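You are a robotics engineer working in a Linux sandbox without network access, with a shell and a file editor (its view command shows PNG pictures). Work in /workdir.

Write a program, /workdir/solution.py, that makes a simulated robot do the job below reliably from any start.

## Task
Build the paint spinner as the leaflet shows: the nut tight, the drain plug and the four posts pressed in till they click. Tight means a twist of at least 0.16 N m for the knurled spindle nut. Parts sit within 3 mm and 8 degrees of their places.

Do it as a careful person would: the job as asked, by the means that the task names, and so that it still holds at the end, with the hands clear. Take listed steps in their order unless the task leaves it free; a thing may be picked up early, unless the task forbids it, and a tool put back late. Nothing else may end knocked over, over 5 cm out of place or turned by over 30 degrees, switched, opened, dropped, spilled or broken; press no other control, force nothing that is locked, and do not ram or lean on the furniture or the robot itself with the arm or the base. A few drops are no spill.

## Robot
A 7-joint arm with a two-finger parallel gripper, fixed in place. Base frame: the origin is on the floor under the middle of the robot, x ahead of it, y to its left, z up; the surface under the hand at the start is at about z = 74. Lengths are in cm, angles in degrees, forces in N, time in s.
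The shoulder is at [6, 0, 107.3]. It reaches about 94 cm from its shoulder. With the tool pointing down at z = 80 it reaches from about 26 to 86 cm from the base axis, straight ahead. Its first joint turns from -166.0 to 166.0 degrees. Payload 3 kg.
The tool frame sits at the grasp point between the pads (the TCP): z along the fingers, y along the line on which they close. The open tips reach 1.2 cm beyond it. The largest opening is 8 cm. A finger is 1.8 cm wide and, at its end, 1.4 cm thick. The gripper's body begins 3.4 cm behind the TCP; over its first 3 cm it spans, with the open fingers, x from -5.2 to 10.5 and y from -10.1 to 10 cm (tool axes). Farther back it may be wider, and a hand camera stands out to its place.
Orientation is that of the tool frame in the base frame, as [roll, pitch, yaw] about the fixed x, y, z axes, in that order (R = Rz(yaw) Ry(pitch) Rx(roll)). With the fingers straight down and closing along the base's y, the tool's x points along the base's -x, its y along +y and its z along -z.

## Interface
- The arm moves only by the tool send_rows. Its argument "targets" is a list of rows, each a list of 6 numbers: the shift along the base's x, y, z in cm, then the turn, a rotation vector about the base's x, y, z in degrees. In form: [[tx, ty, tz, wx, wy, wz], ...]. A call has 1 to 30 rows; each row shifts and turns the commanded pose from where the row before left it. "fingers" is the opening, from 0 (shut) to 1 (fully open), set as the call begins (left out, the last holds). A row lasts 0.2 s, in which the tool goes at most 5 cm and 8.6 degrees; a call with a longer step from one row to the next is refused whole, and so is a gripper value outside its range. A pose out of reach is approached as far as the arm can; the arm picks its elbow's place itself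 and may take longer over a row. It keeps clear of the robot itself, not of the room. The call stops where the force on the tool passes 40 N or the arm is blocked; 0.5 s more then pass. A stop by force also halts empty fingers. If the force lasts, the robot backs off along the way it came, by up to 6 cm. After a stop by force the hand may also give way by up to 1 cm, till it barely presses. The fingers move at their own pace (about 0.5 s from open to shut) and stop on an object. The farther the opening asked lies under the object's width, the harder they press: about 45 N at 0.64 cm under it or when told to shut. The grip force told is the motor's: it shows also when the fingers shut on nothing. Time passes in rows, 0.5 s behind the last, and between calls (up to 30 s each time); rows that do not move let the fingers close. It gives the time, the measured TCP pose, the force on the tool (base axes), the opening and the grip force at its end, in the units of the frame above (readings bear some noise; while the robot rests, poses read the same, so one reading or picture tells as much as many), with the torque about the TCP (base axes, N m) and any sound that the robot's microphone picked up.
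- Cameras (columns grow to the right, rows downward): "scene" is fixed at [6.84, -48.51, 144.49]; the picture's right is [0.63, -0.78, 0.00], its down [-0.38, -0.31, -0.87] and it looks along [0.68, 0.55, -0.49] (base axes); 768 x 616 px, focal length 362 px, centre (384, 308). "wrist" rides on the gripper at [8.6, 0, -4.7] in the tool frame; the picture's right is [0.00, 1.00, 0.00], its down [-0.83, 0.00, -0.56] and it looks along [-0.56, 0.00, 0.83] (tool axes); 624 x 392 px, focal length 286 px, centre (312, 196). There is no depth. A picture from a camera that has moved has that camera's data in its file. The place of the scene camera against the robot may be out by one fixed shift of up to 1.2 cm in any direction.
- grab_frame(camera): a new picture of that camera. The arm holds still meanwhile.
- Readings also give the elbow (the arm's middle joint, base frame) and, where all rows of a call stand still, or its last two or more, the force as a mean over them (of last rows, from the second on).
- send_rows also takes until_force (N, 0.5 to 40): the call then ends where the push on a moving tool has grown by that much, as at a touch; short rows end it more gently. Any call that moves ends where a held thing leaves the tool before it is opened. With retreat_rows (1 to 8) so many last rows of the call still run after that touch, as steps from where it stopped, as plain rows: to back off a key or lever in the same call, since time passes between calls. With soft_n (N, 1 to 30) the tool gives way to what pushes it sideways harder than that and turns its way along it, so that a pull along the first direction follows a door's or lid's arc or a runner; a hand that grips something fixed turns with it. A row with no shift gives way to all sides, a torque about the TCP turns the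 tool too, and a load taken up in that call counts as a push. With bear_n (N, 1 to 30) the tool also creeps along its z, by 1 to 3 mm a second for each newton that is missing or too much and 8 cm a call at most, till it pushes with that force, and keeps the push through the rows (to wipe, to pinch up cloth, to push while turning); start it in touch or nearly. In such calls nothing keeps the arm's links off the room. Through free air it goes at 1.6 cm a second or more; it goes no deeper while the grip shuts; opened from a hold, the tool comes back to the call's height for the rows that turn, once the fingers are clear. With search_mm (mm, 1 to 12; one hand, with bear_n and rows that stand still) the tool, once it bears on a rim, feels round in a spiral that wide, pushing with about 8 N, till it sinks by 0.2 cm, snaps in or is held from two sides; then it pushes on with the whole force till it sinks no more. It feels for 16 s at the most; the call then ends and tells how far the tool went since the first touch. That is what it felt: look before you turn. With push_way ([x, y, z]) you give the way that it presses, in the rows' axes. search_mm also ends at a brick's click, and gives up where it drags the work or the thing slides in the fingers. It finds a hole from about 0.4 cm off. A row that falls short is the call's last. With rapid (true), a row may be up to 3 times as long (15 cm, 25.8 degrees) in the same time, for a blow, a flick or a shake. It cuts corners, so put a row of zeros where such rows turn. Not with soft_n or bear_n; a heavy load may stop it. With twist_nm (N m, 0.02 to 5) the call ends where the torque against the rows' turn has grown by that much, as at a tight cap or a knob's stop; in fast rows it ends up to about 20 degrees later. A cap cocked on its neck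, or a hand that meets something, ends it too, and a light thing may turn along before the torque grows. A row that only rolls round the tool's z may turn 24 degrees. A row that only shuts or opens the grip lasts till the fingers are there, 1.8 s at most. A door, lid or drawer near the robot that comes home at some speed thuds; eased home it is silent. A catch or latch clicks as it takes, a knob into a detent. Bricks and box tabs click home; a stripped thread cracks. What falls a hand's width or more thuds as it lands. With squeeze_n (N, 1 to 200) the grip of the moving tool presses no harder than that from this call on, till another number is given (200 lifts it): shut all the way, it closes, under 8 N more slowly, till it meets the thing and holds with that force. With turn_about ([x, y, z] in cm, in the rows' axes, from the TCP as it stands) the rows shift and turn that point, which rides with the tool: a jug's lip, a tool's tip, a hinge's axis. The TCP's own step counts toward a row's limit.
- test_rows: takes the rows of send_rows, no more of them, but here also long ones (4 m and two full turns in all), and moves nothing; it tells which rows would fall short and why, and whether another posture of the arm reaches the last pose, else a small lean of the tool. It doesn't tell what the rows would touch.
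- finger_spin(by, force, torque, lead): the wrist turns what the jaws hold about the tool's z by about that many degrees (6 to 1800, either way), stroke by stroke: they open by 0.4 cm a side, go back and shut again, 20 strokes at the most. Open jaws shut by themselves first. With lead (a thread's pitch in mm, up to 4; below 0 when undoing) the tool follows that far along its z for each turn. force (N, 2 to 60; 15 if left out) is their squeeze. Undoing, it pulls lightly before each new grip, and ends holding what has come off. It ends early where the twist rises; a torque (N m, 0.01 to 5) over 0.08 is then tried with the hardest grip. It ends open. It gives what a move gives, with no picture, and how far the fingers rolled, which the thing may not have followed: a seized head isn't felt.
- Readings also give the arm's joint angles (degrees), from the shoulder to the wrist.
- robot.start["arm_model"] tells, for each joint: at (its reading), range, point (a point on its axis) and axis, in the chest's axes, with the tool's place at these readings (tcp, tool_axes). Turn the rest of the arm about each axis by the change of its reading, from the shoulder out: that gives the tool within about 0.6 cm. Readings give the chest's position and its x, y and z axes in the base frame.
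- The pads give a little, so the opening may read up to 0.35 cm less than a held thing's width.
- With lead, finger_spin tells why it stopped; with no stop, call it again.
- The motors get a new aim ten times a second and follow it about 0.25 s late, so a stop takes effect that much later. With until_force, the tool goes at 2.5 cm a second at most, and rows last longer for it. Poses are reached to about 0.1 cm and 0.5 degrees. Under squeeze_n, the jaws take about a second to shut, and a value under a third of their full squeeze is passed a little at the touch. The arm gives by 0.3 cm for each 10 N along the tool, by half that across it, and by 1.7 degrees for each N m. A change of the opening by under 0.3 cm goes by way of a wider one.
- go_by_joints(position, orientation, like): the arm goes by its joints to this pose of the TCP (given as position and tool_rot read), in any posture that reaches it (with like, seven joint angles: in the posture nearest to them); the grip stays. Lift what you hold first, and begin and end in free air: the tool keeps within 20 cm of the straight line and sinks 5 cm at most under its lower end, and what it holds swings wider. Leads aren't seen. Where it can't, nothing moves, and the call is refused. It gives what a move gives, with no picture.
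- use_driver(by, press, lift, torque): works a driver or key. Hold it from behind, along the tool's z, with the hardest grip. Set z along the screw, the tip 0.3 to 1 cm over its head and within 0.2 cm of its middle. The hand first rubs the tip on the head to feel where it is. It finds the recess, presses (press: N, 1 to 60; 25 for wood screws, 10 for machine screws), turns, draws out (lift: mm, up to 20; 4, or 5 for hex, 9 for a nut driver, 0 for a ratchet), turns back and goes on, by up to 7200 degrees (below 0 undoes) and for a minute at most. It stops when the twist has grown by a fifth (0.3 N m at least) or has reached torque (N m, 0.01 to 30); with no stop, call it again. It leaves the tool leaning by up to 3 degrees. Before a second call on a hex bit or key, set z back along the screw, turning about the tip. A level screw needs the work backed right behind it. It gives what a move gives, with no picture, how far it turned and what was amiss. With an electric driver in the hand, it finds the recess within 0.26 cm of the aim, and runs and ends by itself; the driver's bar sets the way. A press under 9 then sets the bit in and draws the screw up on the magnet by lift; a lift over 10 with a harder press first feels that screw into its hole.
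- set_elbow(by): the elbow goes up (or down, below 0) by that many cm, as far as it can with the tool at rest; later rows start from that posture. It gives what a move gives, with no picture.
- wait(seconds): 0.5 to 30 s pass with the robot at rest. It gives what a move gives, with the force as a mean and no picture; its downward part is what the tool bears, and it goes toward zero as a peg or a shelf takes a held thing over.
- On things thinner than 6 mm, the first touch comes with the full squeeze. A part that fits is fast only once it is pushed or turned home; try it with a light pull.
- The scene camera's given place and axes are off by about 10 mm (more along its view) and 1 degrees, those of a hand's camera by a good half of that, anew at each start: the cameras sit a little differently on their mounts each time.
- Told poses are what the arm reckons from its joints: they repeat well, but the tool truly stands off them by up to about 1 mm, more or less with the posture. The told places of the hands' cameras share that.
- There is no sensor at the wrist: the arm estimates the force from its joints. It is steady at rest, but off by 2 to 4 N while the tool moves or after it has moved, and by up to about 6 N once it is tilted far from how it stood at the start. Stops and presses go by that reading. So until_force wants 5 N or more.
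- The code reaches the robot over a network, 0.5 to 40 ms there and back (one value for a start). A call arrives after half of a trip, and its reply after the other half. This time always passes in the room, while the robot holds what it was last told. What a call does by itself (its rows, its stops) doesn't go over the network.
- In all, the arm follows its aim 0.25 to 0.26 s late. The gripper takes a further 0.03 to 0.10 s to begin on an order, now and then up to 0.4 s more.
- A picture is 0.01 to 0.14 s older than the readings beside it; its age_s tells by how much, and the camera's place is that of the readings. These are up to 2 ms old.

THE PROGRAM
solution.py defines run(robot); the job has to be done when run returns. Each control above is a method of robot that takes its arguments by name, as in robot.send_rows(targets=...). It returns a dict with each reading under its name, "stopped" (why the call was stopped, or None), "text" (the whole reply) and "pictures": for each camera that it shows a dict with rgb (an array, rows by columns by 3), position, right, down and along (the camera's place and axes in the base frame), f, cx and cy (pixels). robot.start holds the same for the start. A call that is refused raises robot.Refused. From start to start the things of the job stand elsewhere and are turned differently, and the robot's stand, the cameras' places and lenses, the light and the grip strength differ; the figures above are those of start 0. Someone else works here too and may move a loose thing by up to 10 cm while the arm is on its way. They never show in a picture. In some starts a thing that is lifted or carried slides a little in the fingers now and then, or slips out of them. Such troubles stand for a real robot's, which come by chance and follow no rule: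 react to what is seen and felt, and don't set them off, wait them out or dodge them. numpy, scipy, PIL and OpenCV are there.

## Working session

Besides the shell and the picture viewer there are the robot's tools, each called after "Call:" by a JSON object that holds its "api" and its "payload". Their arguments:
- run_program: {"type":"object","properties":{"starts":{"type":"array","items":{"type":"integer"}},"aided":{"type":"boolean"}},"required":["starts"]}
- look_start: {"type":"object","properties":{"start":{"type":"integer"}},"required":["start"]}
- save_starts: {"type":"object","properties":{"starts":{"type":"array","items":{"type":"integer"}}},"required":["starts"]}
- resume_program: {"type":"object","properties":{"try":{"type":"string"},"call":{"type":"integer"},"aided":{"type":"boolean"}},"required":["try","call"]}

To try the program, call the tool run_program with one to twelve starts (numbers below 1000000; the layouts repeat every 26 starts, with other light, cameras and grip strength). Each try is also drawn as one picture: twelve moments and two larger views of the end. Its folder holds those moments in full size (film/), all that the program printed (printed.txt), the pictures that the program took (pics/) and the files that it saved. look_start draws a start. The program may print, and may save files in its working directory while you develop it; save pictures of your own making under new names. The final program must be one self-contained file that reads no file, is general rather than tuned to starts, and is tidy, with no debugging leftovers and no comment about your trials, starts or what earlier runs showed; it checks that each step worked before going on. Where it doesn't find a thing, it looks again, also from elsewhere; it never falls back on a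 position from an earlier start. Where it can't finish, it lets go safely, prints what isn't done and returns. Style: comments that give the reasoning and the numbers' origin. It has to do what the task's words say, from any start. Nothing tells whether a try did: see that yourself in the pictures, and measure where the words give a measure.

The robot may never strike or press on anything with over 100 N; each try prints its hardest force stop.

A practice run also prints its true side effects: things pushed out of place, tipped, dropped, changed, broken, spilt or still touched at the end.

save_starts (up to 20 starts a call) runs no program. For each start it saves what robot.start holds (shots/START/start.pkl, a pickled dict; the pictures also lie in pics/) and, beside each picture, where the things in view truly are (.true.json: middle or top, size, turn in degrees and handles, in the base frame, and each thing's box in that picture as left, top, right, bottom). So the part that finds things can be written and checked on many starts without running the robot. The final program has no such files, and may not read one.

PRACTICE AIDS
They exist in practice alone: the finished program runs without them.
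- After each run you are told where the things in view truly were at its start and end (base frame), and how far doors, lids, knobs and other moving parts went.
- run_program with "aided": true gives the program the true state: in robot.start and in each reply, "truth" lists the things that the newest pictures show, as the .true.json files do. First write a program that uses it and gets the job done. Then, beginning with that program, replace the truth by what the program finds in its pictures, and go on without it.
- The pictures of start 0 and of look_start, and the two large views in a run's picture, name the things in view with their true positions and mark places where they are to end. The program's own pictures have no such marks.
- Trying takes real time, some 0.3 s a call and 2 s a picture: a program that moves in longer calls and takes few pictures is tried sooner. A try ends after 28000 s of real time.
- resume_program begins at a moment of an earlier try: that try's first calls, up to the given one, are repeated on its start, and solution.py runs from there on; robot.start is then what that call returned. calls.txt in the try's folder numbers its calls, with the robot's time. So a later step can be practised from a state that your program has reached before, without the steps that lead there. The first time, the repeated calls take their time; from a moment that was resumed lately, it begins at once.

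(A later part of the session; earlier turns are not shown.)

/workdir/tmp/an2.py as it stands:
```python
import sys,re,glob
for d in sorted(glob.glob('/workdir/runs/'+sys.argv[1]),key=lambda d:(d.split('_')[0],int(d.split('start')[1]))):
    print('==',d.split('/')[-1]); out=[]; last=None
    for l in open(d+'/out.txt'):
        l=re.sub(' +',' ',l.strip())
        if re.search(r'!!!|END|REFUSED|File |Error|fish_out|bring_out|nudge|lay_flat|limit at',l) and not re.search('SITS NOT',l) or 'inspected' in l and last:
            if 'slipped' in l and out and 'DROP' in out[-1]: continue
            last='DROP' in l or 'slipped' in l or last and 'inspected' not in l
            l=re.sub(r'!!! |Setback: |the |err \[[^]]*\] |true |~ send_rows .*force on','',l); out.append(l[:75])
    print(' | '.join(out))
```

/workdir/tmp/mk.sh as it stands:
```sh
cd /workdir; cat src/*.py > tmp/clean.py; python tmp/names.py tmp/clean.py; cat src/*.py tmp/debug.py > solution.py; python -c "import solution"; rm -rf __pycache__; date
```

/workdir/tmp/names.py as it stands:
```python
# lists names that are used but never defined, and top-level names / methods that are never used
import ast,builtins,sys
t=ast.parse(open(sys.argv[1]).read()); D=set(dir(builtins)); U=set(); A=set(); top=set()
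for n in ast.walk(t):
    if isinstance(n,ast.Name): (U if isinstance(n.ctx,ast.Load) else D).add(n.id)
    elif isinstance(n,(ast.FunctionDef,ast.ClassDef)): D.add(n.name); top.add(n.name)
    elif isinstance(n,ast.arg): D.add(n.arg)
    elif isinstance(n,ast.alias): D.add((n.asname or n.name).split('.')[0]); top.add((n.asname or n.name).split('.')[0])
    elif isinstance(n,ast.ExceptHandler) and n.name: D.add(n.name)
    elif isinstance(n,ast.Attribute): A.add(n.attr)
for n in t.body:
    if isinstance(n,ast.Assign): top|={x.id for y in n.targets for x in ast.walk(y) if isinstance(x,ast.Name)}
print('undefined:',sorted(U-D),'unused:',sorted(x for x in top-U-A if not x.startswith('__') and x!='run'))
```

Call:
{"api": "run_program", "payload": {"starts": [53,54,57,60,65,66], "aided": true}}

```text
start 53: the program ran to its end; ended at 1582 s after 1143 calls; force stops 0; side effects: spin foot was pushed out of place; picture: runs/039_start53/film.png
truly, at the start (base frame, cm): splash bowl middle [11.8, 80.3, 76.5], turned -48.0 degrees; spacer sleeve middle [70.0, 36.5, 74.7], turned 96.0 degrees; ball bearing middle [51.8, 51.0, 74.5], turned -146.0 degrees; paint shield middle [66.0, 15.2, 74.6], turned -123.0 degrees; spinner hub middle [47.8, 29.3, 75.6], turned 146.0 degrees; wide washer middle [66.3, 25.9, 74.1], turned -49.0 degrees; red spinner arm middle [58.4, 43.2, 75.8], turned 46.0 degrees; yellow spinner arm middle [65.6, 43.0, 75.8], turned 44.0 degrees; drain plug middle [35.8, 34.2, 75.3], turned 90.0 degrees; red canvas post middle [23.2, 65.7, 76.0], turned -134.0 degrees; red canvas post middle [57.1, 47.3, 74.7], turned -123.0 degrees; yellow canvas post middle [29.9, 63.9, 75.6], turned -99.0 degrees; yellow canvas post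 middle [85.6, 34.4, 75.6], turned 23.0 degrees; knurled spindle nut middle [56.0, 14.6, 74.7], turned 121.0 degrees
truly, at the end (base frame, cm): splash bowl middle [42.9, 70.3, 78.5], turned -47.0 degrees; spacer sleeve middle [42.9, 70.2, 80.9], turned 26.0 degrees; ball bearing middle [42.9, 70.2, 82.2], turned -48.0 degrees; paint shield middle [43.0, 70.2, 83.3], turned -94.0 degrees; spinner hub middle [43.0, 70.3, 85.6], turned 95.0 degrees; wide washer middle [66.3, 25.9, 74.1], turned -49.0 degrees; red spinner arm middle [45.3, 64.2, 79.7], turned 143.0 degrees; yellow spinner arm middle [65.6, 43.0, 75.8], turned 44.0 degrees; drain plug middle [36.0, 63.9, 77.3], turned 138.0 degrees; red canvas post middle [23.2, 65.7, 76.0], turned -134.0 degrees; red canvas post middle [51.4, 32.1, 74.7], turned 130.0 degrees; yellow canvas post middle [29.9, 63.9, 75.6], turned -99.0 degrees; yellow canvas post middle [85.6, 34.4, 75.6], turned 23.0 degrees; knurled spindle nut middle [56.0, 14.6, 74.7], turned 121.0 degrees

start 54: the program ran to its end; ended at 1436 s after 960 calls; force stops 1, the hardest at 40 N; side effects: spin foot was pushed out of place; picture: runs/039_start54/film.png
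truly, at the start (base frame, cm): splash bowl middle [70.4, 52.8, 76.5], turned 58.0 degrees; spacer sleeve middle [39.2, -5.4, 74.7], turned 20.0 degrees; ball bearing middle [52.1, -28.8, 74.5], turned 89.0 degrees; paint shield middle [85.4, -20.0, 74.6], turned 43.0 degrees; spinner hub middle [70.5, -38.8, 75.6], turned -89.0 degrees; wide washer middle [76.4, -22.3, 74.1], turned -98.0 degrees; red spinner arm middle [71.3, -6.0, 75.8], turned -3.0 degrees; yellow spinner arm middle [68.6, -13.4, 75.5], turned 6.0 degrees; drain plug middle [59.7, -1.0, 75.3], turned -28.0 degrees; red canvas post middle [54.9, 15.0, 76.0], turned 138.0 degrees; red canvas post middle [43.0, 0.1, 76.0], turned 61.0 degrees; yellow canvas post middle [41.5, 9.0, 75.6], turned -77.0 degrees; yellow canvas post middle [54.8, 1.6, 74.7], turned -86.0 degrees; knurled spindle nut middle [62.4, -22.4, 74.7], turned -84.0 degrees
truly, at the end (base frame, cm): splash bowl middle [74.2, 22.0, 78.5], turned -85.0 degrees; spacer sleeve middle [74.1, 22.0, 80.9], turned -89.0 degrees; paint shield middle [74.1, 22.0, 83.3], turned -74.0 degrees; spinner hub middle [74.1, 22.0, 85.6], turned -86.0 degrees; wide washer middle [76.4, -22.3, 74.1], turned -98.0 degrees; red spinner arm middle [51.0, 46.2, 74.4], turned 40.0 degrees; yellow spinner arm middle [68.6, -13.4, 75.5], turned 6.0 degrees; red canvas post middle [54.9, 15.0, 76.0], turned 138.0 degrees; red canvas post middle [43.0, 0.1, 76.0], turned 61.0 degrees; yellow canvas post middle [41.5, 9.0, 75.6], turned -77.0 degrees; yellow canvas post middle [54.8, 1.6, 74.7], turned -86.0 degrees; knurled spindle nut middle [62.4, -22.4, 74.7], turned -84.0 degrees

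start 57: the program ran to its end; ended at 1929 s after 1113 calls; force stops 0; side effects: none; picture: runs/039_start57/film.png
truly, at the start (base frame, cm): splash bowl middle [73.8, -0.6, 76.5], turned 130.0 degrees; spacer sleeve middle [31.3, -60.0, 74.7], turned 42.0 degrees; ball bearing middle [33.6, -47.5, 74.5], turned -47.0 degrees; paint shield middle [32.8, -78.1, 74.6], turned 26.0 degrees; spinner hub middle [53.2, -19.4, 75.6], turned 105.0 degrees; wide washer middle [28.6, -64.0, 74.7], turned -128.0 degrees; red spinner arm middle [45.5, -51.0, 75.8], turned -46.0 degrees; yellow spinner arm middle [39.8, -59.4, 75.1], turned -45.0 degrees; drain plug middle [69.3, -48.4, 75.3], turned -123.0 degrees; red canvas post middle [41.7, -28.6, 76.0], turned 107.0 degrees; red canvas post middle [76.4, -38.0, 76.0], turned -69.0 degrees; yellow canvas post middle [47.7, -72.0, 75.6], turned -4.0 degrees; knurled spindle nut middle [64.4, -51.6, 74.7], turned 6.0 degrees
truly, at the end (base frame, cm): splash bowl middle [61.3, -35.9, 78.5], turned -137.0 degrees; spacer sleeve middle [61.4, -36.0, 80.9], turned -60.0 degrees; paint shield middle [61.4, -36.0, 83.3], turned 63.0 degrees; spinner hub middle [61.4, -36.0, 85.6], turned 133.0 degrees; wide washer middle [61.4, -36.0, 87.3], turned -116.0 degrees; red spinner arm middle [61.5, -36.0, 86.0], turned 43.0 degrees; yellow spinner arm middle [61.5, -36.0, 86.8], turned 133.0 degrees; drain plug middle [54.9, -29.1, 77.3], turned -117.0 degrees; red canvas post middle [55.6, -41.5, 87.7], turned 64.0 degrees; red canvas post middle [67.3, -30.5, 87.7], turned 98.0 degrees; yellow canvas post middle [66.9, -41.9, 88.1], turned -99.0 degrees; yellow canvas post middle [56.0, -30.1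, 88.1], turned 26.0 degrees; knurled spindle nut middle [61.4, -36.0, 88.2], turned 43.0 degrees; cast spinner foot middle [61.4, -36.0, 81.4], turned -138.0 degrees

start 60: the program ran to its end; ended at 1800 s after 1075 calls; force stops 0; side effects: none; picture: runs/039_start60/film.png
truly, at the start (base frame, cm): splash bowl middle [60.5, 63.2, 76.5], turned -93.0 degrees; spacer sleeve middle [44.2, 7.4, 74.7], turned -144.0 degrees; ball bearing middle [59.8, 1.0, 74.5], turned 40.0 degrees; paint shield middle [92.4, 12.7, 74.6], turned 164.0 degrees; spinner hub middle [58.4, -15.9, 75.6], turned -22.0 degrees; wide washer middle [78.8, -0.3, 74.1], turned -75.0 degrees; red spinner arm middle [68.0, 14.6, 75.8], turned 5.0 degrees; yellow spinner arm middle [67.2, 9.0, 75.8], turned 1.0 degrees; drain plug middle [80.4, 14.9, 75.3], turned 94.0 degrees; red canvas post middle [58.3, 33.1, 76.0], turned -59.0 degrees; red canvas post middle [52.1, 39.5, 76.0], turned -168.0 degrees; yellow canvas post middle [45.3, 14.3, 75.6], turned -155.0 degrees; yellow canvas post middle [46.8, 38.5, 75.6], turned 150.0 degrees; knurled spindle nut middle [71.6, 1.9, 74.7], turned 37.0 degrees
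truly, at the end (base frame, cm): splash bowl middle [68.8, 37.8, 78.5], turned -88.0 degrees; spacer sleeve middle [68.8, 37.9, 80.9], turned -117.0 degrees; paint shield middle [68.8, 37.8, 83.3], turned -65.0 degrees; spinner hub middle [68.8, 37.8, 85.6], turned -89.0 degrees; wide washer middle [68.8, 37.8, 87.3], turned -45.0 degrees; red spinner arm middle [68.8, 37.9, 86.0], turned 91.0 degrees; yellow spinner arm middle [68.8, 37.8, 86.8], turned -178.0 degrees; drain plug middle [59.4, 37.5, 77.3], turned -83.0 degrees; red canvas post middle [68.9, 29.9, 87.7], turned 31.0 degrees; red canvas post middle [68.7, 45.9, 87.7], turned -128.0 degrees; yellow canvas post middle [60.8, 37.6, 88.1], turned -145.0 degrees; yellow canvas post middle [76.8, 38.1, 88.1], turned -176.0 degrees; knurled spindle nut middle [68.8, 37.8, 88.2], turned 68.0 degrees; cast spinner foot middle [68.8, 37.8, 81.4], turned -88.0 degrees

start 65: the program ran to its end; ended at 1673 s after 1126 calls; force stops 0; side effects: spin foot was pushed out of place; picture: runs/039_start65/film.png
truly, at the start (base frame, cm): splash bowl middle [17.6, 77.4, 76.5], turned 109.0 degrees; spacer sleeve middle [67.5, 48.0, 74.7], turned 57.0 degrees; ball bearing middle [60.9, 20.9, 74.5], turned -22.0 degrees; paint shield middle [78.6, 18.1, 74.6], turned 167.0 degrees; spinner hub middle [31.5, 38.5, 75.6], turned -92.0 degrees; wide washer middle [78.0, 32.6, 74.1], turned -63.0 degrees; red spinner arm middle [60.9, 48.3, 75.8], turned 49.0 degrees; yellow spinner arm middle [72.2, 44.3, 74.4], turned 38.0 degrees; drain plug middle [71.0, 51.8, 75.3], turned 44.0 degrees; red canvas post middle [64.9, 26.5, 76.0], turned 162.0 degrees; red canvas post middle [52.5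, 53.4, 76.0], turned 55.0 degrees; yellow canvas post middle [55.5, 27.1, 75.6], turned 38.0 degrees; yellow canvas post middle [72.1, 36.0, 75.6], turned -177.0 degrees; knurled spindle nut middle [54.1, 32.5, 74.7], turned -79.0 degrees
truly, at the end (base frame, cm): splash bowl middle [40.4, 56.4, 78.5], turned -25.0 degrees; spacer sleeve middle [40.4, 56.3, 80.9], turned 166.0 degrees; paint shield middle [40.3, 56.3, 83.3], turned -113.0 degrees; spinner hub middle [40.3, 56.3, 85.6], turned -27.0 degrees; wide washer middle [78.0, 32.6, 74.1], turned -63.0 degrees; red spinner arm middle [46.4, 55.9, 79.3], turned 99.0 degrees; yellow spinner arm middle [72.2, 44.3, 74.4], turned 38.0 degrees; drain plug middle [36.4, 47.9, 77.3], turned -76.0 degrees; red canvas post middle [64.9, 26.5, 76.0], turned 162.0 degrees; red canvas post middle [18.6, 52.2, 76.0], turned 35.0 degrees; yellow canvas post middle [55.5, 27.1, 75.6], turned 38.0 degrees; yellow canvas post middle [72.1, 36.0, 75.6], turned -177.0 degrees; knurled spindle nut middle [54.1, 32.5, 74.7], turned -79.0 degrees; cast spinner foot middle [40.3, 56.3, 81.4], turned -25.0 degrees

start 66: the program ran to its end; ended at 1400 s after 829 calls; force stops 0; side effects: none; picture: runs/039_start66/film.png
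truly, at the start (base frame, cm): splash bowl middle [60.3, 48.0, 76.5], turned -4.0 degrees; spacer sleeve middle [48.1, -2.0, 74.7], turned 157.0 degrees; ball bearing middle [37.4, -2.4, 74.5], turned 56.0 degrees; paint shield middle [59.9, -33.6, 74.6], turned 92.0 degrees; spinner hub middle [89.1, -14.6, 75.6], turned -56.0 degrees; wide washer middle [58.5, -14.0, 74.1], turned -60.0 degrees; red spinner arm middle [56.4, 6.1, 74.4], turned 5.0 degrees; yellow spinner arm middle [72.7, -13.1, 75.6], turned 8.0 degrees; drain plug middle [49.8, -6.3, 75.3], turned -3.0 degrees; red canvas post middle [56.9, -3.2, 76.0], turned 25.0 degrees; red canvas post middle [68.7, 31.9, 76.0], turned -68.0 degrees; yellow canvas post middle [83.4, 19.5, 75.6], turned 81.0 degrees; yellow canvas post middle [82.0, -6.0, 75.6], turned 117.0 degrees; knurled spindle nut middle [63.7, -25.5, 74.7], turned -82.0 degrees; cast spinner foot middle [69.0, 18.0, 81.4], turned -90.0 degrees
truly, at the end (base frame, cm): splash bowl middle [69.0, 18.1, 78.5], turned -90.0 degrees; paint shield middle [69.0, 18.0, 83.3], turned 112.0 degrees; spinner hub middle [69.0, 18.0, 85.6], turned -87.0 degrees; wide washer middle [69.0, 18.0, 87.3], turned -91.0 degrees; red spinner arm middle [69.1, 18.0, 86.0], turned -86.0 degrees; yellow spinner arm middle [69.1, 18.0, 86.8], turned 3.0 degrees; drain plug middle [59.6, 18.0, 77.3], turned -64.0 degrees; red canvas post middle [68.6, 26.0, 87.7], turned 46.0 degrees; red canvas post middle [69.6, 10.0, 87.7], turned -18.0 degrees; yellow canvas post middle [61.1, 17.6, 88.1], turned 131.0 degrees; yellow canvas post middle [77.1, 18.5, 88.1], turned 27.0 degrees; knurled spindle nut middle [69.0, 18.0, 88.2], turned -61.0 degrees;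 cast spinner foot middle [69.0, 18.0, 81.4], turned -90.0 degrees
```

```bash
cd /workdir; python tmp/an2.py '039*'
```

```text
== 039_start53
87 DROP bowl from foot 32 height 10 | 123 inspected bowl [12.4, 80.2, 76.5] tilt 0/0 | 196 DROP plug from foot 25 height 9 | 229 inspected plug [35.7, 34.2, 75.3] tilt 0/0 | 267 DROP sleeve from foot 11 height 14 | 289 inspected sleeve [56.0, 52.6, 76.1] tilt 0/0 | 408 DROP red arm from foot 9 height 16 | 429 inspected red arm [51.2, 52.5, 74.4] tilt 0/0 yaw -0 | 429 bring_out red arm | 490 nudge red arm | 497 LOSE nudge red arm [51.2, 52.5, 74.4] tilt 0/0 yaw -0 | 535 red arm slipped out of fingers. | 622 red arm is not to be seen. | 710 red arm is not to be seen. | 834 red arm is not to be seen. | 960 red arm is no longer where it was. | 1055 inspected red arm [45.3, 64.2, 79.7] tilt 162/162 yaw 0 | 1055 nudge red arm | 1055 fingers can't get at red arm. | 1141 red arm is not to be seen. | 1143 Not done: red arm not in place, yellow arm not in place, washer not in | 1143 END clock 1581.8 cpu 203 pictures 350
== 039_start54
87 DROP bowl from foot 40 height 10 | 128 inspected bowl [70.6, 53.3, 76.5] tilt 0/0 | 198 DROP plug from foot 18 height 10 | 230 inspected plug [59.6, -1.0, 75.3] tilt 0/0 | 270 DROP sleeve from foot 13 height 10 | 291 inspected sleeve [57.8, 4.9, 74.7] tilt 0/0 | 412 DROP red arm from foot 9 height 13 | 433 inspected red arm [72.3, 5.0, 75.4] tilt 10/11 yaw -0 | 433 bring_out red arm | 442  tool passed its limit at 40 N (readings are from after stop); commande | 489 hand did not get through (stopped in row 2: force on tool changed by as | 509 hand did not get through (stopped in row 4: force on tool changed by as | 530 hand did not get through (stopped in row 3: force on tool changed by as | 616 red arm does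 not go down. | 723 red arm does not go down. | 828 red arm does not go down. | 942 red arm does not go down. | 960 Not done: red arm not in place, yellow arm not in place, washer not in  | 960 END clock 1436.1 cpu 67 pictures 170
== 039_start57
79 bring_out red arm | 114 bowl has moved. | 164 DROP bowl from foot 42 height 10 | 201 inspected bowl [67.1, -6.5, 76.5] tilt 0/0 | 269 DROP plug from foot 10 height 13 | 300 inspected plug [69.1, -48.2, 75.4] tilt 0/0 | 339 DROP sleeve from foot 11 height 14 | 361 inspected sleeve [50.6, -48.1, 76.1] tilt 0/0 | 480 DROP red arm from foot 20 height 11 | 504 inspected red arm [40.8, -49.1, 75.8] tilt 0/0 yaw 0 | 770 DROP yellow post from foot 15 height 13 | 792 inspected yellow post [63.4, -48.8, 75.7] tilt 146/145 | 792 bring_out yellow post | 833 yellow post has moved. | 944 nudge yellow post | 944 fingers can't get at yellow post. | 960 bring_out yellow post | 1113 The paint spinner is built. | 1113 END clock 1928.6 cpu 115 pictures 214
== 039_start60
68 bring_out red post | 107 DROP bowl from foot 34 height 10 | 146 inspected bowl [60.4, 63.4, 76.5] tilt 0/0 | 218 DROP plug from foot 19 height 9 | 250 inspected plug [79.1, 16.7, 75.3] tilt 0/0 | 295 DROP sleeve from foot 13 height 14 | 317 inspected sleeve [62.8, 22.0, 76.1] tilt 0/0 | 441 DROP red arm from foot 9 height 17 | 464 inspected red arm [70.5, 24.7, 74.4] tilt 0/0 yaw 0 | 464 bring_out red arm | 499 nudge red arm | 507 LOSE nudge red arm [70.5, 24.7, 74.4] tilt 0/0 yaw 0 | 522 nudge red arm | 529 LOSE nudge red arm [68.8, 27.6, 74.4] tilt 1/0 yaw -0 | 544 nudge red arm | 552 LOSE nudge red arm [68.7, 30.4, 74.4] tilt 2/0 yaw 0 | 566 nudge red arm | 573 LOSE nudge red arm [68.7, 30.3, 74.4] tilt 1/0 yaw 0 | 588 nudge red arm | 595 LOSE nudge red arm [65.2, 30.4, 74.4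] tilt 2/0 yaw 0 | 609 no grip brings red arm to its place. | 623 bring_out red arm | 623 nudge red arm | 630 LOSE nudge red arm [67.8, 30.2, 74.4] tilt 2/0 yaw -0 | 645 nudge red arm | 653 LOSE nudge red arm [70.4, 30.2, 74.4] tilt 1/0 yaw -0 | 667 nudge red arm | 674 LOSE nudge red arm [65.9, 26.4, 74.4] tilt 1/0 yaw -0 | 688 nudge red arm | 694 LOSE nudge red arm [68.5, 26.5, 74.4] tilt 1/0 yaw 0 | 708 nudge red arm | 715 LOSE nudge red arm [62.5, 26.5, 74.4] tilt 1/0 yaw 0 | 730 no grip brings red arm to its place. | 996 DROP yellow post from foot 14 height 16 | 1018 inspected yellow post [51.0, 39.2, 75.6] tilt 0/0 | 1075 The paint spinner is built. | 1075 END clock 1799.8 cpu 110 pictures 229
== 039_start65
73 bring_out red post | 113 DROP bowl from foot 26 height 10 | 147 inspected bowl [12.6, 73.6, 76.5] tilt 0/0 | 229 DROP plug from foot 22 height 9 | 266 inspected plug [68.4, 52.5, 75.3] tilt 0/0 | 304 DROP sleeve from foot 9 height 15 | 327 inspected sleeve [58.0, 57.4, 74.7] tilt 0/0 | 447 DROP red arm from foot 6 height 18 | 531 red arm is not to be seen. | 614 red arm is not to be seen. | 716 red arm is not to be seen. | 775 inspected red arm [46.4, 55.9, 79.3] tilt 17/16 yaw -0 | 775 nudge red arm | 783 LOSE nudge red arm [46.4, 55.9, 79.3] tilt 17/16 yaw -0 | 856 red arm is not to be seen. | 879 nudge red arm | 886 LOSE nudge red arm [46.4, 55.9, 79.3] tilt 17/16 yaw -0 | 900 nudge red arm | 905 hand did not get through (stopped in row 2: force on tool changed by as | 919 nudge red arm | 926 LOSE nudge red arm [46.4, 55.9, 79.3] tilt 17/16 yaw 0 | 940 nudge red arm | 948 LOSE nudge red arm [46.4, 55.9, 79.3] tilt 17/16 yaw 0 | 1023 red arm is not to be seen. | 1046 nudge red arm | 1053 LOSE nudge red arm [46.4, 55.9, 79.3] tilt 24/16 yaw 1 | 1068 nudge red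 arm | 1075 LOSE nudge red arm [46.4, 55.9, 79.3] tilt 22/16 yaw 1 | 1124 red arm is no longer where it was. | 1126 Not done: red arm not in place, yellow arm not in place, washer not in | 1126 END clock 1673.2 cpu 302 pictures 338
== 039_start66
75 bring_out red arm | 104 bring_out red post | 133 bring_out yellow post | 175 DROP bowl from foot 43 height 10 | 210 inspected bowl [60.5, 48.3, 76.5] tilt 0/0 | 283 DROP plug from foot 27 height 9 | 315 inspected plug [49.9, -6.3, 75.3] tilt 0/0 | 351 DROP sleeve from foot 9 height 10 | 373 inspected sleeve [60.9, 7.6, 74.7] tilt 0/0 | 505 DROP red arm from foot 20 height 11 | 528 inspected red arm [62.9, -4.5, 75.7] tilt 10/10 yaw 0 | 752 DROP yellow post from foot 14 height 15 | 776 inspected yellow post [80.7, 5.3, 75.6] tilt 0/0 | 829 The paint spinner is built. | 829 END clock 1399.8 cpu 62 pictures 161
```

```bash
cd /workdir && sh tmp/mk.sh && wc -l src/*.py && cat src/i_job.py
```

```text
undefined: [] unused: []
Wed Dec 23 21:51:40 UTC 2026
  126 src/a_head.py
  169 src/b_shape.py
   87 src/c_parts.py
  268 src/d_fit.py
  157 src/e_find.py
  196 src/f_motion.py
  209 src/g_plan.py
  246 src/h_bench.py
  555 src/i_job.py
 2013 total
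# ---------------------------------------------------------------- handling parts

class Hands(Bench):
    """Picks parts up and puts them down."""

    def confirm(self, part):
        """A last look from just above the part: someone may have moved it or its neighbours."""
        known, view, seen, screens = len(self.loose), self.look(), copy.copy(part), self.others(part)
        if colour_support(part, [view], screens)[1] > 0.6:
            fit([seen], [view], STANDING, (5, 3, 2), screens)
            if length(seen.centre - part.centre) > 0.3 or support(seen, [view], screens) < GLIMPSED:
                self.lose(part)
        if len(self.loose) < known:
            raise Setback(f"the {self.missing[-1].kind} has moved")

    def come_down(self, tool, opening):
        """Lowers the open fingers to the pose; the last stretch slowly, as the table may be near."""
        arm = self.arm
        arm.open(opening)
        self.check_move(arm.approach(tool.shifted(Z * 0.6), 0.5))
        arm.feel(tool, 0.12)
        self.check_move(arm.near(tool, 0.4, 2.5))

    def pick(self, part, how):
        arm = self.arm
        self.travel(how.tool.shifted(Z * 7))
        self.confirm(part)
        self.come_down(how.tool, how.opening)
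        if is_flat_washer(part):
            # It is thinner than the arm is exact: feel for what it lies on, and stay just off that.
            untouched = arm.feel(how.tool.shifted(-Z * 0.7), 0.04, 5)
            arm.settle(how.tool.at_height(arm.pose.p[2] + 0.05 + 0.5 * untouched), (0.1, 0.1, 0.035))
        else:
            arm.settle(how.tool)
        arm.shut()
        grip, across = how.grip, how.tool.R[:, 1]
        if abs(across @ part.pose.axis) > 0.25 and abs(arm.opening / part.shape.height - 1) < 0.25:
            # A leaning plate has reared up between the pads, which now hold it by its faces.
            reared = swing(part.pose.axis, across * (across @ part.pose.axis)) @ part.pose.R
            part.put(part.centre + across * (across @ (how.tool.p - part.centre)), reared)
            grip = part.pose.inverse() @ how.tool
        elif not max(how.width - 0.5, 0.1) < arm.opening < how.width + 0.4:
            arm.open(how.opening)
            self.lose(part)
            raise Setback(f"the fingers missed the {part.kind}")
        self.held, self.grip, self.held_width = part, grip, arm.opening
        self.check_move(arm.feel(arm.aim.shifted(Z * 2), 0.3, 15))

    def release(self):
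        self.arm.open(self.held_width + PLAY)
        self.held = None

    def set_down(self):
        """Puts the held part on a free spot of the table."""
        arm, part, spot = self.arm, self.held, self.free_spot(self.held)
        target = best_target(self.grip, self.held_width, resting(part.kind, spot, self.grip), self.obstacles())[1]
        if target:
            tool = target @ self.grip
            self.travel(tool.shifted(Z * 6))
        if not target or not arm.approach(tool.shifted(Z), 0.4) and not arm.near(tool, 1.5, 2.5):
            self.shunned.append(spot)
            self.check_hold()
            raise Setback(f"the {part.kind} can't be set down there")
        if not arm.feel(tool.shifted(-Z * 0.05), 0.08):
            arm.follow([arm.aim.shifted(Z * 0.12)])  # or the fingertips might scrape as they open
        self.check_hold()
        if part.is_on_edge and "arm" in part.kind:
            self.lay_flat()
        elif part.is_on_edge:
            # Rubbed along the table in a loose grip, its rim comes to stand flat.
            rub = [arm.aim.shifted(-Z * 0.6 - part.pose.axis * LEVEL * way) for way in (0, 1.5)]
            arm.follow([arm.aim, *rub, rub[1].shifted(Z * 0.15)], 0.15, fingers=0.0, squeeze_n=5)
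        self.release()
        arm.follow([arm.aim.shifted(-3 * arm.aim.axis)], 1)  # out from under whatever leans on a finger
        self.inspect(part)

    def lay_flat(self):
        """Lowers an arm that stands on its far end, and lets it swivel between the pads meanwhile."""
        arm, part = self.arm, self.held
        side = X * np.sign(self.grip.p[0])
        pads, end = self.grip.into(side * ARM_HOLE + Z * HOLDS[part.kind].point), part.pose.out(-side * ARM_END)
        fall, rise = turn_of(swing(part.pose.axis, Z)), turn_of(swing(arm.aim.axis, -Z))
        way = [Pose(end + turn(fall * share) @ (arm.aim.out(pads) - end) + Z * 0.5 * share,
                    turn(rise * share) @ arm.aim.R) @ Pose(-pads) for share in np.linspace(0, 1, 28)]
        arm.follow(way, fingers=0.0, squeeze_n=5)
        part.put(end + turn(fall) @ (part.centre - end), turn(fall) @ part.pose.R)

    def put_aside(self, part):
        """Gives, for a grip, the targets on a free spot of the table."""
        return functools.partial(resting, part.kind, self.free_spot(part))

    def strokes(self, part):
        """Yields a cost, a tool pose and a way for each stroke that would slide the part somewhere.

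        The shut fingers push it from behind, or draw it along under their tips, pressed 0.25 cm (8 N).
        """
        skin, ways = part.pose.out(part.shape.skin), np.vstack([ring(3.5, 12), ring(6, 36), ring(13, 36)])
        low, top = np.percentile(skin[:, 2], (0, 100))
        clearances = np.minimum(self.clearance(part, skin + 0.8 * ways[:, None]), 2.5).mean(1)
        for way, clearance in zip(ways, clearances):
            swept, frame = skin + np.linspace(0, way, 14)[:, None], upright(part.centre * LEVEL, heading(way))
            if any(other.shape.gap(other.pose.into(swept)).min() < -0.3 for other in self.others(part)):
                continue
            back, front = np.percentile(frame.into(skin)[:, 0], (0, 100))
            touches = [(abs(y) + 0.1 * (z - low), (back - 2.2, y, z))
                       for y in (0, 0.9, -0.9) for z in (low + 0.3, top - 0.5) if top - low > 0.7]
            touches += [(0.5, (x, 0, top - 0.25)) for x in (0, 0.6 * front) if part.is_level]
            for (cost, tip), yaw, lean in itertools.product(touches, range(0, 360, 90), range(-45, 16, 15)):
                tool = frame @ Pose(tip, hand_turn(yaw, lean)) @ Pose([-0.9 * np.sign(lean), 0, -TIP])
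                yield cost + abs(lean) / 60 + length(way) / 10 - 3 * clearance, tool, way

    def nudge(self, part):
        """Slides the part off what it leans on, or out of a corner. Tells whether there was room to."""
        obstacles, best = self.obstacles(part), (np.inf, None, None)
        for cost, tool, way in sorted(self.strokes(part), key=first):
            effort = 0
            for shift in np.linspace(0, way, 9):
                if cost + effort < best[0]:
                    effort = max(effort, obstacles.cost(tool.shifted(shift), 0, 0))
            best = min(best, (cost + effort, tool, way), key=first)
        _, tool, way = best
        if tool:
            self.shunned.append(part.centre + way)  # so that a second stroke would take another way
            self.travel(tool.shifted(Z * 6))
            self.come_down(tool, 0)
            self.arm.follow([tool, tool.shifted(way)], 0.3, until_force=20)
            self.lose(part)
            self.seek(part)
            self.inspect(part)
        return bool(tool)

    def shift(self, part, waiting=()):
        """Moves a part to where it is easy to take, or else whatever loose part is in its way."""
        # A leaning washer is apt to twist out of the fingers.
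        if part.kind == "washer" and not part.is_level and self.nudge(part):
            return
        how = plan(part, self.put_aside(part), self.obstacles(part))
        gaps = [(Obstacles([other], self.arm.lens).gap(part.shape, part.pose), other)
                for other in without(self.loose, part, *waiting)]
        gap, neighbour = min(gaps, key=first, default=(np.inf, None))
        if how.tool:
            self.pick(part, how)
            self.set_down()
        elif gap < 6 and len(waiting) < 2:
            self.shift(neighbour, (*waiting, part))
        elif not self.nudge(part):
            raise Setback(f"the fingers can't get at the {part.kind}")

    def fetch(self, part, targets):
        """Takes the part in a grip that will bring it to one of the targets, and returns that one."""
        def targets_for(grip):
            # Only a part held squarely, by a hand that leans under 70 degrees, is placed exactly enough.
            return [(0, pose) for pose in targets if abs(grip.R[2, 1]) < 0.05 and pose.R[2] @ grip.axis < -0.35]

        for _ in range(4):
            how = plan(part, targets_for, self.obstacles(part))
            if how.tool:
                target = best_target(how.grip, how.width, targets_for(how.grip), self.obstacles(part))[1]
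                self.pick(part, how)
                return target
            self.shunned.append(part.centre)
            self.shift(part)
        raise Setback(f"no grip brings the {part.kind} to its place")

    def see_bowl_in_hand(self):
        """Held by its rim, the bowl swings by a few degrees, which moves its middle by half a cm."""
        view, bowl, tool = self.look(), self.held, self.arm.pose
        self.check_hold()
        seen = copy.copy(bowl)
        fit([seen], [view], (0.3, 0.05, 0.3, 2, 5, 4), (20, 12, 8, 5, 3, 2), pivot=tool)
        if edge_support(seen, [view], []) > FOUND:
            self.grip = bowl.pose.shifted((seen.pose.p - bowl.pose.p) * LEVEL).inverse() @ tool


# ---------------------------------------------------------------- building

class Seat(collections.namedtuple("Seat", "height ledge")):
    """A part's underside over the table: at its place, and on the last ledge that it can catch on."""

    @property
    def leeway(self):
        """How high a seated part may look: halfway to the ledge, as pictures tell heights to 0.35 cm."""
        return np.clip((self.ledge - self.height) / 2, 0.45, 1)


SPINDLE_TOP, SHOULDER_TOP, HUB_TOP, COLLAR_TOP = SHAPES["foot"].height, 13.4, 13.13, 6.0
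SEATS = {
    "bowl": Seat(2.0, COLLAR_TOP),
    "sleeve": Seat(6.2, SHOULDER_TOP),
    "bearing": Seat(7.7, SHOULDER_TOP),
    "shield": Seat(8.7, SHOULDER_TOP),
    "hub": Seat(10.0, SHOULDER_TOP),
    "red arm": Seat(11.6, HUB_TOP),
    "yellow arm": Seat(12.4, HUB_TOP),
    "washer": Seat(13.2, SPINDLE_TOP - 0.6),  # held so lightly that it tips that far on the top
    "nut": Seat(14.3, SPINDLE_TOP),  # where the thread begins
}
NUT_HOME = 13.5   # the tight nut's underside, on the washer
PITCH = 1.25      # mm, an M8 thread's
TIGHT = 0.16      # N m, as the task says
ORDER = ("bowl", "plug", "sleeve", "bearing", "shield", "hub", "red arm", "yellow arm", "washer", "nut",
         "red post", "red post", "yellow post", "yellow post")
# Where to try when a part catches: a sunflower's spiral, as dense as the nut's play of 0.1 cm needs.
ASIDES = [toward(137.5 * k) * 0.09 * np.sqrt(k + 1) for k in range(1, 28)]
REMOVABLE = ("red arm", "yellow arm", "washer")
ATTEMPTS = 8


class Builder(Hands):
    """Takes the leaflet's steps, and sees that each has worked."""

    def __init__(self, robot):
        super().__init__(robot)
        self.home = self.drain = self.fallen = None
        self.bowl_is_turned = self.nut_is_tight = False

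    def seat(self, kind):
        """Where the next part of this kind belongs. As in the leaflet, the yellow arm points back."""
        if kind == "plug":
            return Pose(self.drain.pose.p + Z * (BOWL_FLOOR - PEGS[kind]))
        if kind in PEGS:
            arm = self.fitted(kind.replace("post", "arm"))[0]
            holes = [arm.pose.out([x, 0, arm.shape.height - PEGS[kind]]) for x in (-ARM_HOLE, ARM_HOLE)]
            # The hole that is farther back comes first, so that the hand needn't reach over a post.
            holes.sort(key=lambda hole: -hole @ toward(self.back + 45))
            return Pose(holes[len(self.fitted(kind))])
        yaw = self.back
        if kind == "red arm":
            yaw += 90 + wrap(self.fitted("hub")[0].pose.yaw - self.back, 90)
        elif kind == "yellow arm":
            yaw = self.fitted("red arm")[0].pose.yaw + 90
        return upright(self.foot.pose.p + Z * SEATS[kind].height, yaw)

    def lower(self, tool, slack):
        """Lowers the held part to the tool pose, or to within the slack of it, feeling for the way on."""
        arm, goal = self.arm, tool
        for aside in ASIDES:
            arrived = arm.feel(goal, 0.2)
            self.check_hold()
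            height = arm.pose.p[2] - goal.p[2]
            if arrived or height < slack:
                return
            goal = tool.shifted(aside * (2 if self.held.kind == "bowl" else 1))
            lifted = goal.shifted(Z * (height + 0.3))
            if arm.feel(lifted, 0.2):
                arm.settle(lifted, 0.1)
        raise Setback(f"the {self.held.kind} does not go down")

    def click_in(self):
        """Presses the held pin home. It clicks at about 9 N; much more would only bend the arms."""
        for force in (14, 20):
            self.arm.press(force, 4)
            if self.arm.clicked:
                return
        raise Setback(f"the {self.held.kind} does not click")

    def put_in(self, part):
        """Fetches the part, brings it down on its seat and lets it go."""
        arm, kind, seat = self.arm, part.kind, self.seat(part.kind)
        mouth = seat.p[2] + PEGS[kind] if kind in PEGS else TABLE + SPINDLE_TOP
        # The spindle's end stops the palm, so a ring can only be started on it and slides the rest.
        started = seat.p[2] if kind in PEGS or kind == "bowl" else max(mouth - 2.2, seat.p[2] + 0.7)
        target = self.fetch(part, alike(kind, seat.at_height(started)))
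        underside = target.p[2] - Thing(kind, target).lowest  # not 0 for a part that goes on upside down

        def tool_at(z):
            return target.at_height(z + underside) @ self.grip

        self.travel(tool_at(mouth + 2))
        if kind == "bowl":
            self.see_bowl_in_hand()
        if arm.approach(tool_at(mouth + 0.6), 0.3):
            arm.settle(tool_at(mouth + 0.6))
        self.check_hold()
        if kind in PEGS:
            self.click_in()
        else:
            obstacles = self.obstacles()
            depth = next((z for z in np.arange(seat.p[2], started, 0.1)
                          if obstacles.room(tool_at(z), self.held_width + PLAY, self.held_width) > 0.25), started)
            self.lower(tool_at(depth), TABLE + SEATS[kind].ledge - 0.3 - depth)
        self.release()

    def shift_spinner(self, way):
        for thing in filter(None, [*self.built, self.drain]):
            thing.pose = thing.pose.shifted(way)

    def measure_spinner(self):
        if self.fitted("bowl"):
            self.follow_spinner(self.views_of(self.foot.pose.p + Z * 12, 22, THREE_SIDES))
        else:
            self.measure_foot(self.foot)

    def follow_spinner(self, views):
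        """Lays what is built on the pictures anew: the foot may have been nudged, and the arms turn."""
        stack = [copy.copy(thing) for thing in self.built if thing.kind not in (*PEGS, "bowl")]
        fit(stack, views, (0.3, 0.3, 0, 0, 0, 3), (8, 5, 3, 2), stack + self.fitted("bowl"), pivot=self.foot.pose)
        nudge = stack[0].pose.p - self.foot.pose.p
        if length(nudge) > 0.17:  # two pictures tell it to about 0.1 cm
            self.shift_spinner(nudge)
        arms = self.fitted("red arm") + self.fitted("yellow arm")
        fit(arms, views, (0.1, 0.1, 0, 0, 0, 10), (20, 10, 5, 3, 2), self.others())

    def sits(self, part):
        """Looks whether the part sits at its seat, and counts it as built if so."""
        kind, seat = part.kind, self.seat(part.kind)
        self.place(part, seat)
        views, screens = self.views_of(part.centre, 17 + part.shape.ball, TWO_SIDES), self.others(part)
        if kind not in PEGS:
            slide(part, views, np.outer(np.arange(-0.2, SPINDLE_TOP - SEATS[kind].height + 0.2, 0.05), Z), screens)
        fit([part], views, (0.3, 0.3, 0.2, 0, 0, 10), (5, 3, 2), screens)
        # A post hardly shows against its arm, but the click has told that it is home.
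        clicked = kind in PEGS and self.arm.clicked
        # The empty seats of the grey rings score up to 0.55, the rings on them 0.8 and more.
        if not clicked and support(part, views, screens) < (0.66 if kind in ("bearing", "washer") else GLIMPSED):
            self.lose(part)
            return False
        seated = clicked if kind in PEGS else part.pose.p[2] < seat.p[2] + SEATS[kind].leeway
        if kind != "bowl":
            part.pose = Pose(seat.p if seated else [*seat.p[:2], part.pose.p[2]], part.pose.R)
        if seated:
            self.loose.remove(part)
            self.built.append(part)
            self.arm.clicked = False
            self.follow_spinner(views)
        return seated

    def from_spindle(self, part):
        return length((part.centre - self.foot.pose.p) * LEVEL)

    def locate(self, part):
        if part in self.missing:
            if self.vain_searches > 1 and self.stands():  # it may have rolled under the bowl
                self.move_foot(max(self.stands(), key=lambda spot: length(spot - self.foot.pose.p)))
            self.seek(part)
        self.inspect(part)

    def mount(self, part, again):
        if again and part.kind == "plug" and not self.arm.clicked:
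            self.find_drain()
        if again and length((part.centre - self.seat(part.kind).p) * LEVEL) < 3 and self.sits(part):
            return
        if again or part in self.missing or part.pose.tilt > 3:
            self.locate(part)
        over_floor = part.lowest - TABLE - SEATS["bowl"].height
        if self.built[-1].kind in REMOVABLE and self.from_spindle(part) < BOWL_WALL and 0 < over_floor < 2:
            self.fallen = part
            return
        if again and self.from_spindle(part) < 20 and over_floor < 0:
            if not plan(part, self.put_aside(part), self.obstacles(part)).tool:
                self.bring_out(part)
        self.put_in(part)
        if not self.sits(part):
            raise Setback(f"the {part.kind} does not sit at its place")

    def move_foot(self, spot):
        """Drags the foot, with all that is on it, to the spot by the end of its spindle."""
        arm, foot = self.arm, self.foot
        for _ in range(4):
            way = spot - foot.pose.p
            if length(way) < 0.3:
                return
            tool = Pose(foot.pose.p + Z * (SPINDLE_TOP - 0.1), hand_turn(bearing_of(spot)))
            self.travel(tool.shifted(Z * 4))
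            self.come_down(tool, 4.5)
            self.nut_is_tight = False  # if it is on, it is what the fingers hold
            arm.shut()
            # It slides at about 10 N, under which the arm lags by 0.6 cm.
            arm.follow([tool.shifted(way + 0.6 * unit(way)), tool.shifted(way)], 0.25, until_force=25)
            arm.open(4.5)
            self.shift_spinner((arm.pose.p - tool.p) * LEVEL)
            self.measure_spinner()
        raise Setback("the foot has not come along")

    def stands(self):
        """The spots near its home to which the spinner can be dragged."""
        surroundings, foot = self.obstacles(*self.built), self.foot
        return [spot for spot in self.home + np.vstack([ring(4, 6), ring(8, 10)]) if range_of(spot) < 76 and all(
            surroundings.gap(thing.shape, thing.pose.shifted((spot - foot.pose.p) * share)) > 0.3
            for thing in self.built[:2] for share in (0.5, 1))]

    def bring_out(self, part):
        """Shifts a part. If the spinner keeps the hand from it, the spinner steps aside first."""
        targets_for = self.put_aside(part)

        def cost(spot):
            moved = [Thing(thing.kind, thing.pose.shifted(spot - self.foot.pose.p)) for thing in self.built]
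            return plan(part, targets_for, Obstacles(self.fixtures + moved, self.arm.lens)).cost

        if cost(self.foot.pose.p) == np.inf:
            # Where no spot will do, the farthest still makes room for a nudge.
            spots = sorted(self.stands(), key=lambda spot: -length(spot - part.centre))
            self.move_foot(min(spots, key=cost, default=self.home))
        self.shift(part)

    def fish_out(self, part):
        """Gets a part out of the bowl. The arms bar the hand from there, and have to come off again."""
        while self.built[-1].kind in REMOVABLE:
            self.loose.append(self.built.pop())
        for other in sorted(self.loose + self.missing, key=lambda other: -other.centre[2]):
            if other is part or self.from_spindle(other) < BOWL_WALL:
                if other is part or other in self.missing:
                    self.locate(other)
                self.shift(other)
        self.fallen = None

    def make_room(self, again):
        """Moves those parts away that the growing spinner would cover or put out of reach."""
        home = self.home
        for part in list(self.missing):
            if part in self.missing:
                self.seek(part)
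        bowl, red, yellow = (Thing(kind, upright(home + Z * SEATS[kind].height, self.back + yaw))
                             for kind, yaw in (("bowl", 0), ("red arm", 90), ("yellow arm", 0)))
        posts = [Thing("red post", Pose(arm.pose.out(X * x))) for arm in (red, yellow) for x in (-ARM_HOLE, ARM_HOLE)]
        now, soon, last = (Obstacles([*self.fixtures, Thing("foot", Pose(home)), *more], self.arm.lens)
                           for more in ([], [bowl], [bowl, red, yellow, *posts]))

        def is_crowded(part):
            then = last if ORDER.index(part.kind) > ORDER.index("red arm") else soon
            harder = plan(part, self.put_aside(part), then).cost - 2
            return harder > 0 and harder >= plan(part, self.put_aside(part), now).cost

        for part in sorted(self.loose, key=lambda part: range_of(part.centre)):
            for _ in range(3):
                if part.kind == "bowl" or part not in self.loose or not is_crowded(part):
                    break
                if again:
                    self.inspect(part)
                self.bring_out(part)

    def find_drain(self):
        bowl = self.fitted("bowl")[0]
        views = self.views_of(bowl.centre, 24, ((-70, -25), (0, -25), (70, -25)))
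        self.drain = Thing("drain", Pose([*bowl.pose.p[:2], TABLE + SEATS["bowl"].height]))
        slide(self.drain, views, np.vstack([ring(DRAIN_HOLE + off, 500) for off in (-0.12, 0, 0.12)]), [])
        fit([self.drain], views, STANDING, (4, 3, 2), self.others())
        if support(self.drain, views, [self.foot]) < GLIMPSED:
            raise Setback("the bowl's drain is not to be seen")

    def turn_bowl(self):
        """Turns the bowl on its collar till the drain is in front, where the leaflet has it."""
        arm, middle = self.arm, self.seat("bowl").p
        for _ in range(4):
            self.find_drain()
            amiss = wrap(self.back + 180 - heading(self.drain.pose.p - middle))
            if abs(amiss) < 5:
                self.bowl_is_turned = True
                return
            strokes = int(abs(amiss) / 120) + 1
            angles = bearing_of(middle) + 180 + np.linspace(-0.5, 0.5, 25) * amiss / strokes
            way = [Pose(middle + toward(a) * BOWL_WALL + Z * HOLDS["bowl"].point, hand_turn(a - 90)) for a in angles]
            for _ in range(strokes):
                self.travel(way[0].shifted(Z * 5))
                self.come_down(way[0], 2)
                arm.shut()
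                arm.follow(way[1:], until_force=15)
                arm.open(2)
        raise Setback("the bowl does not turn")

    def twist(self):
        """Turns the nut a little. Returns the twist that it bore: what the wrist loses on letting go.

        That reading is noisy, so it counts no higher than the wrist's springing back bears out.
        """
        arm = self.arm
        arm.shut()
        arm.follow([Pose(arm.aim.p, turn(-Z * angle) @ arm.aim.R) for angle in (2, 4, 6)])
        torque, yaw = arm.reply["torque"][2], arm.pose.yaw
        arm.open(arm.opening + PLAY)
        return min(torque - arm.reply["torque"][2], wrap(yaw - arm.pose.yaw) / WRIST_GIVE)

    def tighten(self):
        """Runs the nut down two turns at a time, as the hand drifts off the axis meanwhile."""
        arm, nut, home = self.arm, self.fitted("nut")[0], self.foot.pose.p + Z * NUT_HOME
        # At this height the pads cover the nut over its whole run, and keep off the washer.
        tool = Pose(home + Z * 1.65, hand_turn(bearing_of(home) + 45))
        self.travel(tool.shifted(Z * 4))
        for turns in range(2, 13, 2):
            self.come_down(tool, 2 * nut.shape.radius + 1.5 * PLAY)
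            arm.settle(tool)
            arm.spin(720, 1.5 * TIGHT, PITCH)
            # The pads slide before the thread could strip, and often before the full twist is on.
            if (arm.stopped or turns > 6) and max(self.twist() for _ in range(5)) > 1.25 * TIGHT:
                break
        else:
            raise Setback("the nut does not get tight")
        nut.pose = Pose(home)
        views, seen = self.views_of(nut.centre, 20, TWO_SIDES), copy.copy(nut)
        self.follow_spinner(views)
        slide(seen, views, np.outer(np.arange(-0.2, 1.2, 0.05), Z), self.others(nut))
        if seen.pose.p[2] > home[2] + 0.4:
            raise Setback("the nut is tight without being down on the washer")
        self.nut_is_tight = True

    def insist(self, step, *arguments):
        """Takes a step, and after a setback frees the hand and takes it again. Tells whether it worked."""
        for again in range(ATTEMPTS):
            try:
                if self.held:
                    self.set_down()
                step(*arguments, again)
                return True
            except (Setback, self.arm.robot.Refused) as setback:
                print(f"Setback: {setback}.")
        return False

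    def advance(self, again):
        """Takes the first of the leaflet's steps that is still to do."""
        if again:
            self.measure_spinner()
        if self.fitted("bowl") and not self.bowl_is_turned:
            self.turn_bowl()
        elif self.fitted("nut") and not self.nut_is_tight:
            self.tighten()
        elif self.fallen:
            self.fish_out(self.fallen)
        else:
            parts = [part for part in self.missing + self.loose if part.kind == ORDER[len(self.built) - 1]]
            self.mount(min(parts, key=self.from_spindle), again)

    def build(self):
        """Goes through the leaflet till the end, or till a step can't be taken."""
        if not self.insist(self.survey):
            return
        self.home = self.foot.pose.p
        self.insist(self.make_room)
        for _ in range(2 * len(ORDER)):
            if length(self.foot.pose.p - self.home) > 1:
                self.insist(lambda _: self.move_foot(self.home))
            if not self.undone() or not self.insist(self.advance):
                return

    def step_back(self, _):
        bearing = bearing_of(self.arm.aim.p)
        self.travel(Pose(around(bearing, 45, TABLE + 28), hand_turn(bearing)))

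    def withdraw(self):
        """Takes the hand away. A part that no free spot would take is lowered on what is under it."""
        if not self.insist(self.step_back) and self.held:
            self.arm.approach(self.arm.aim.shifted(Z * (TABLE - self.held.lowest)), 0.3)
            self.release()
            self.insist(self.step_back)

    def undone(self):
        parts = [f"{kind} not in place" for kind in ORDER[len(self.built[1:]):]]
        return parts + ["nut not tight"] * (not self.nut_is_tight)


def run(robot):
    builder = Builder(robot)
    builder.build()
    builder.withdraw()
    undone = builder.undone()
    print(f"Not done: {', '.join(undone)}." if undone else "The paint spinner is built.")
```

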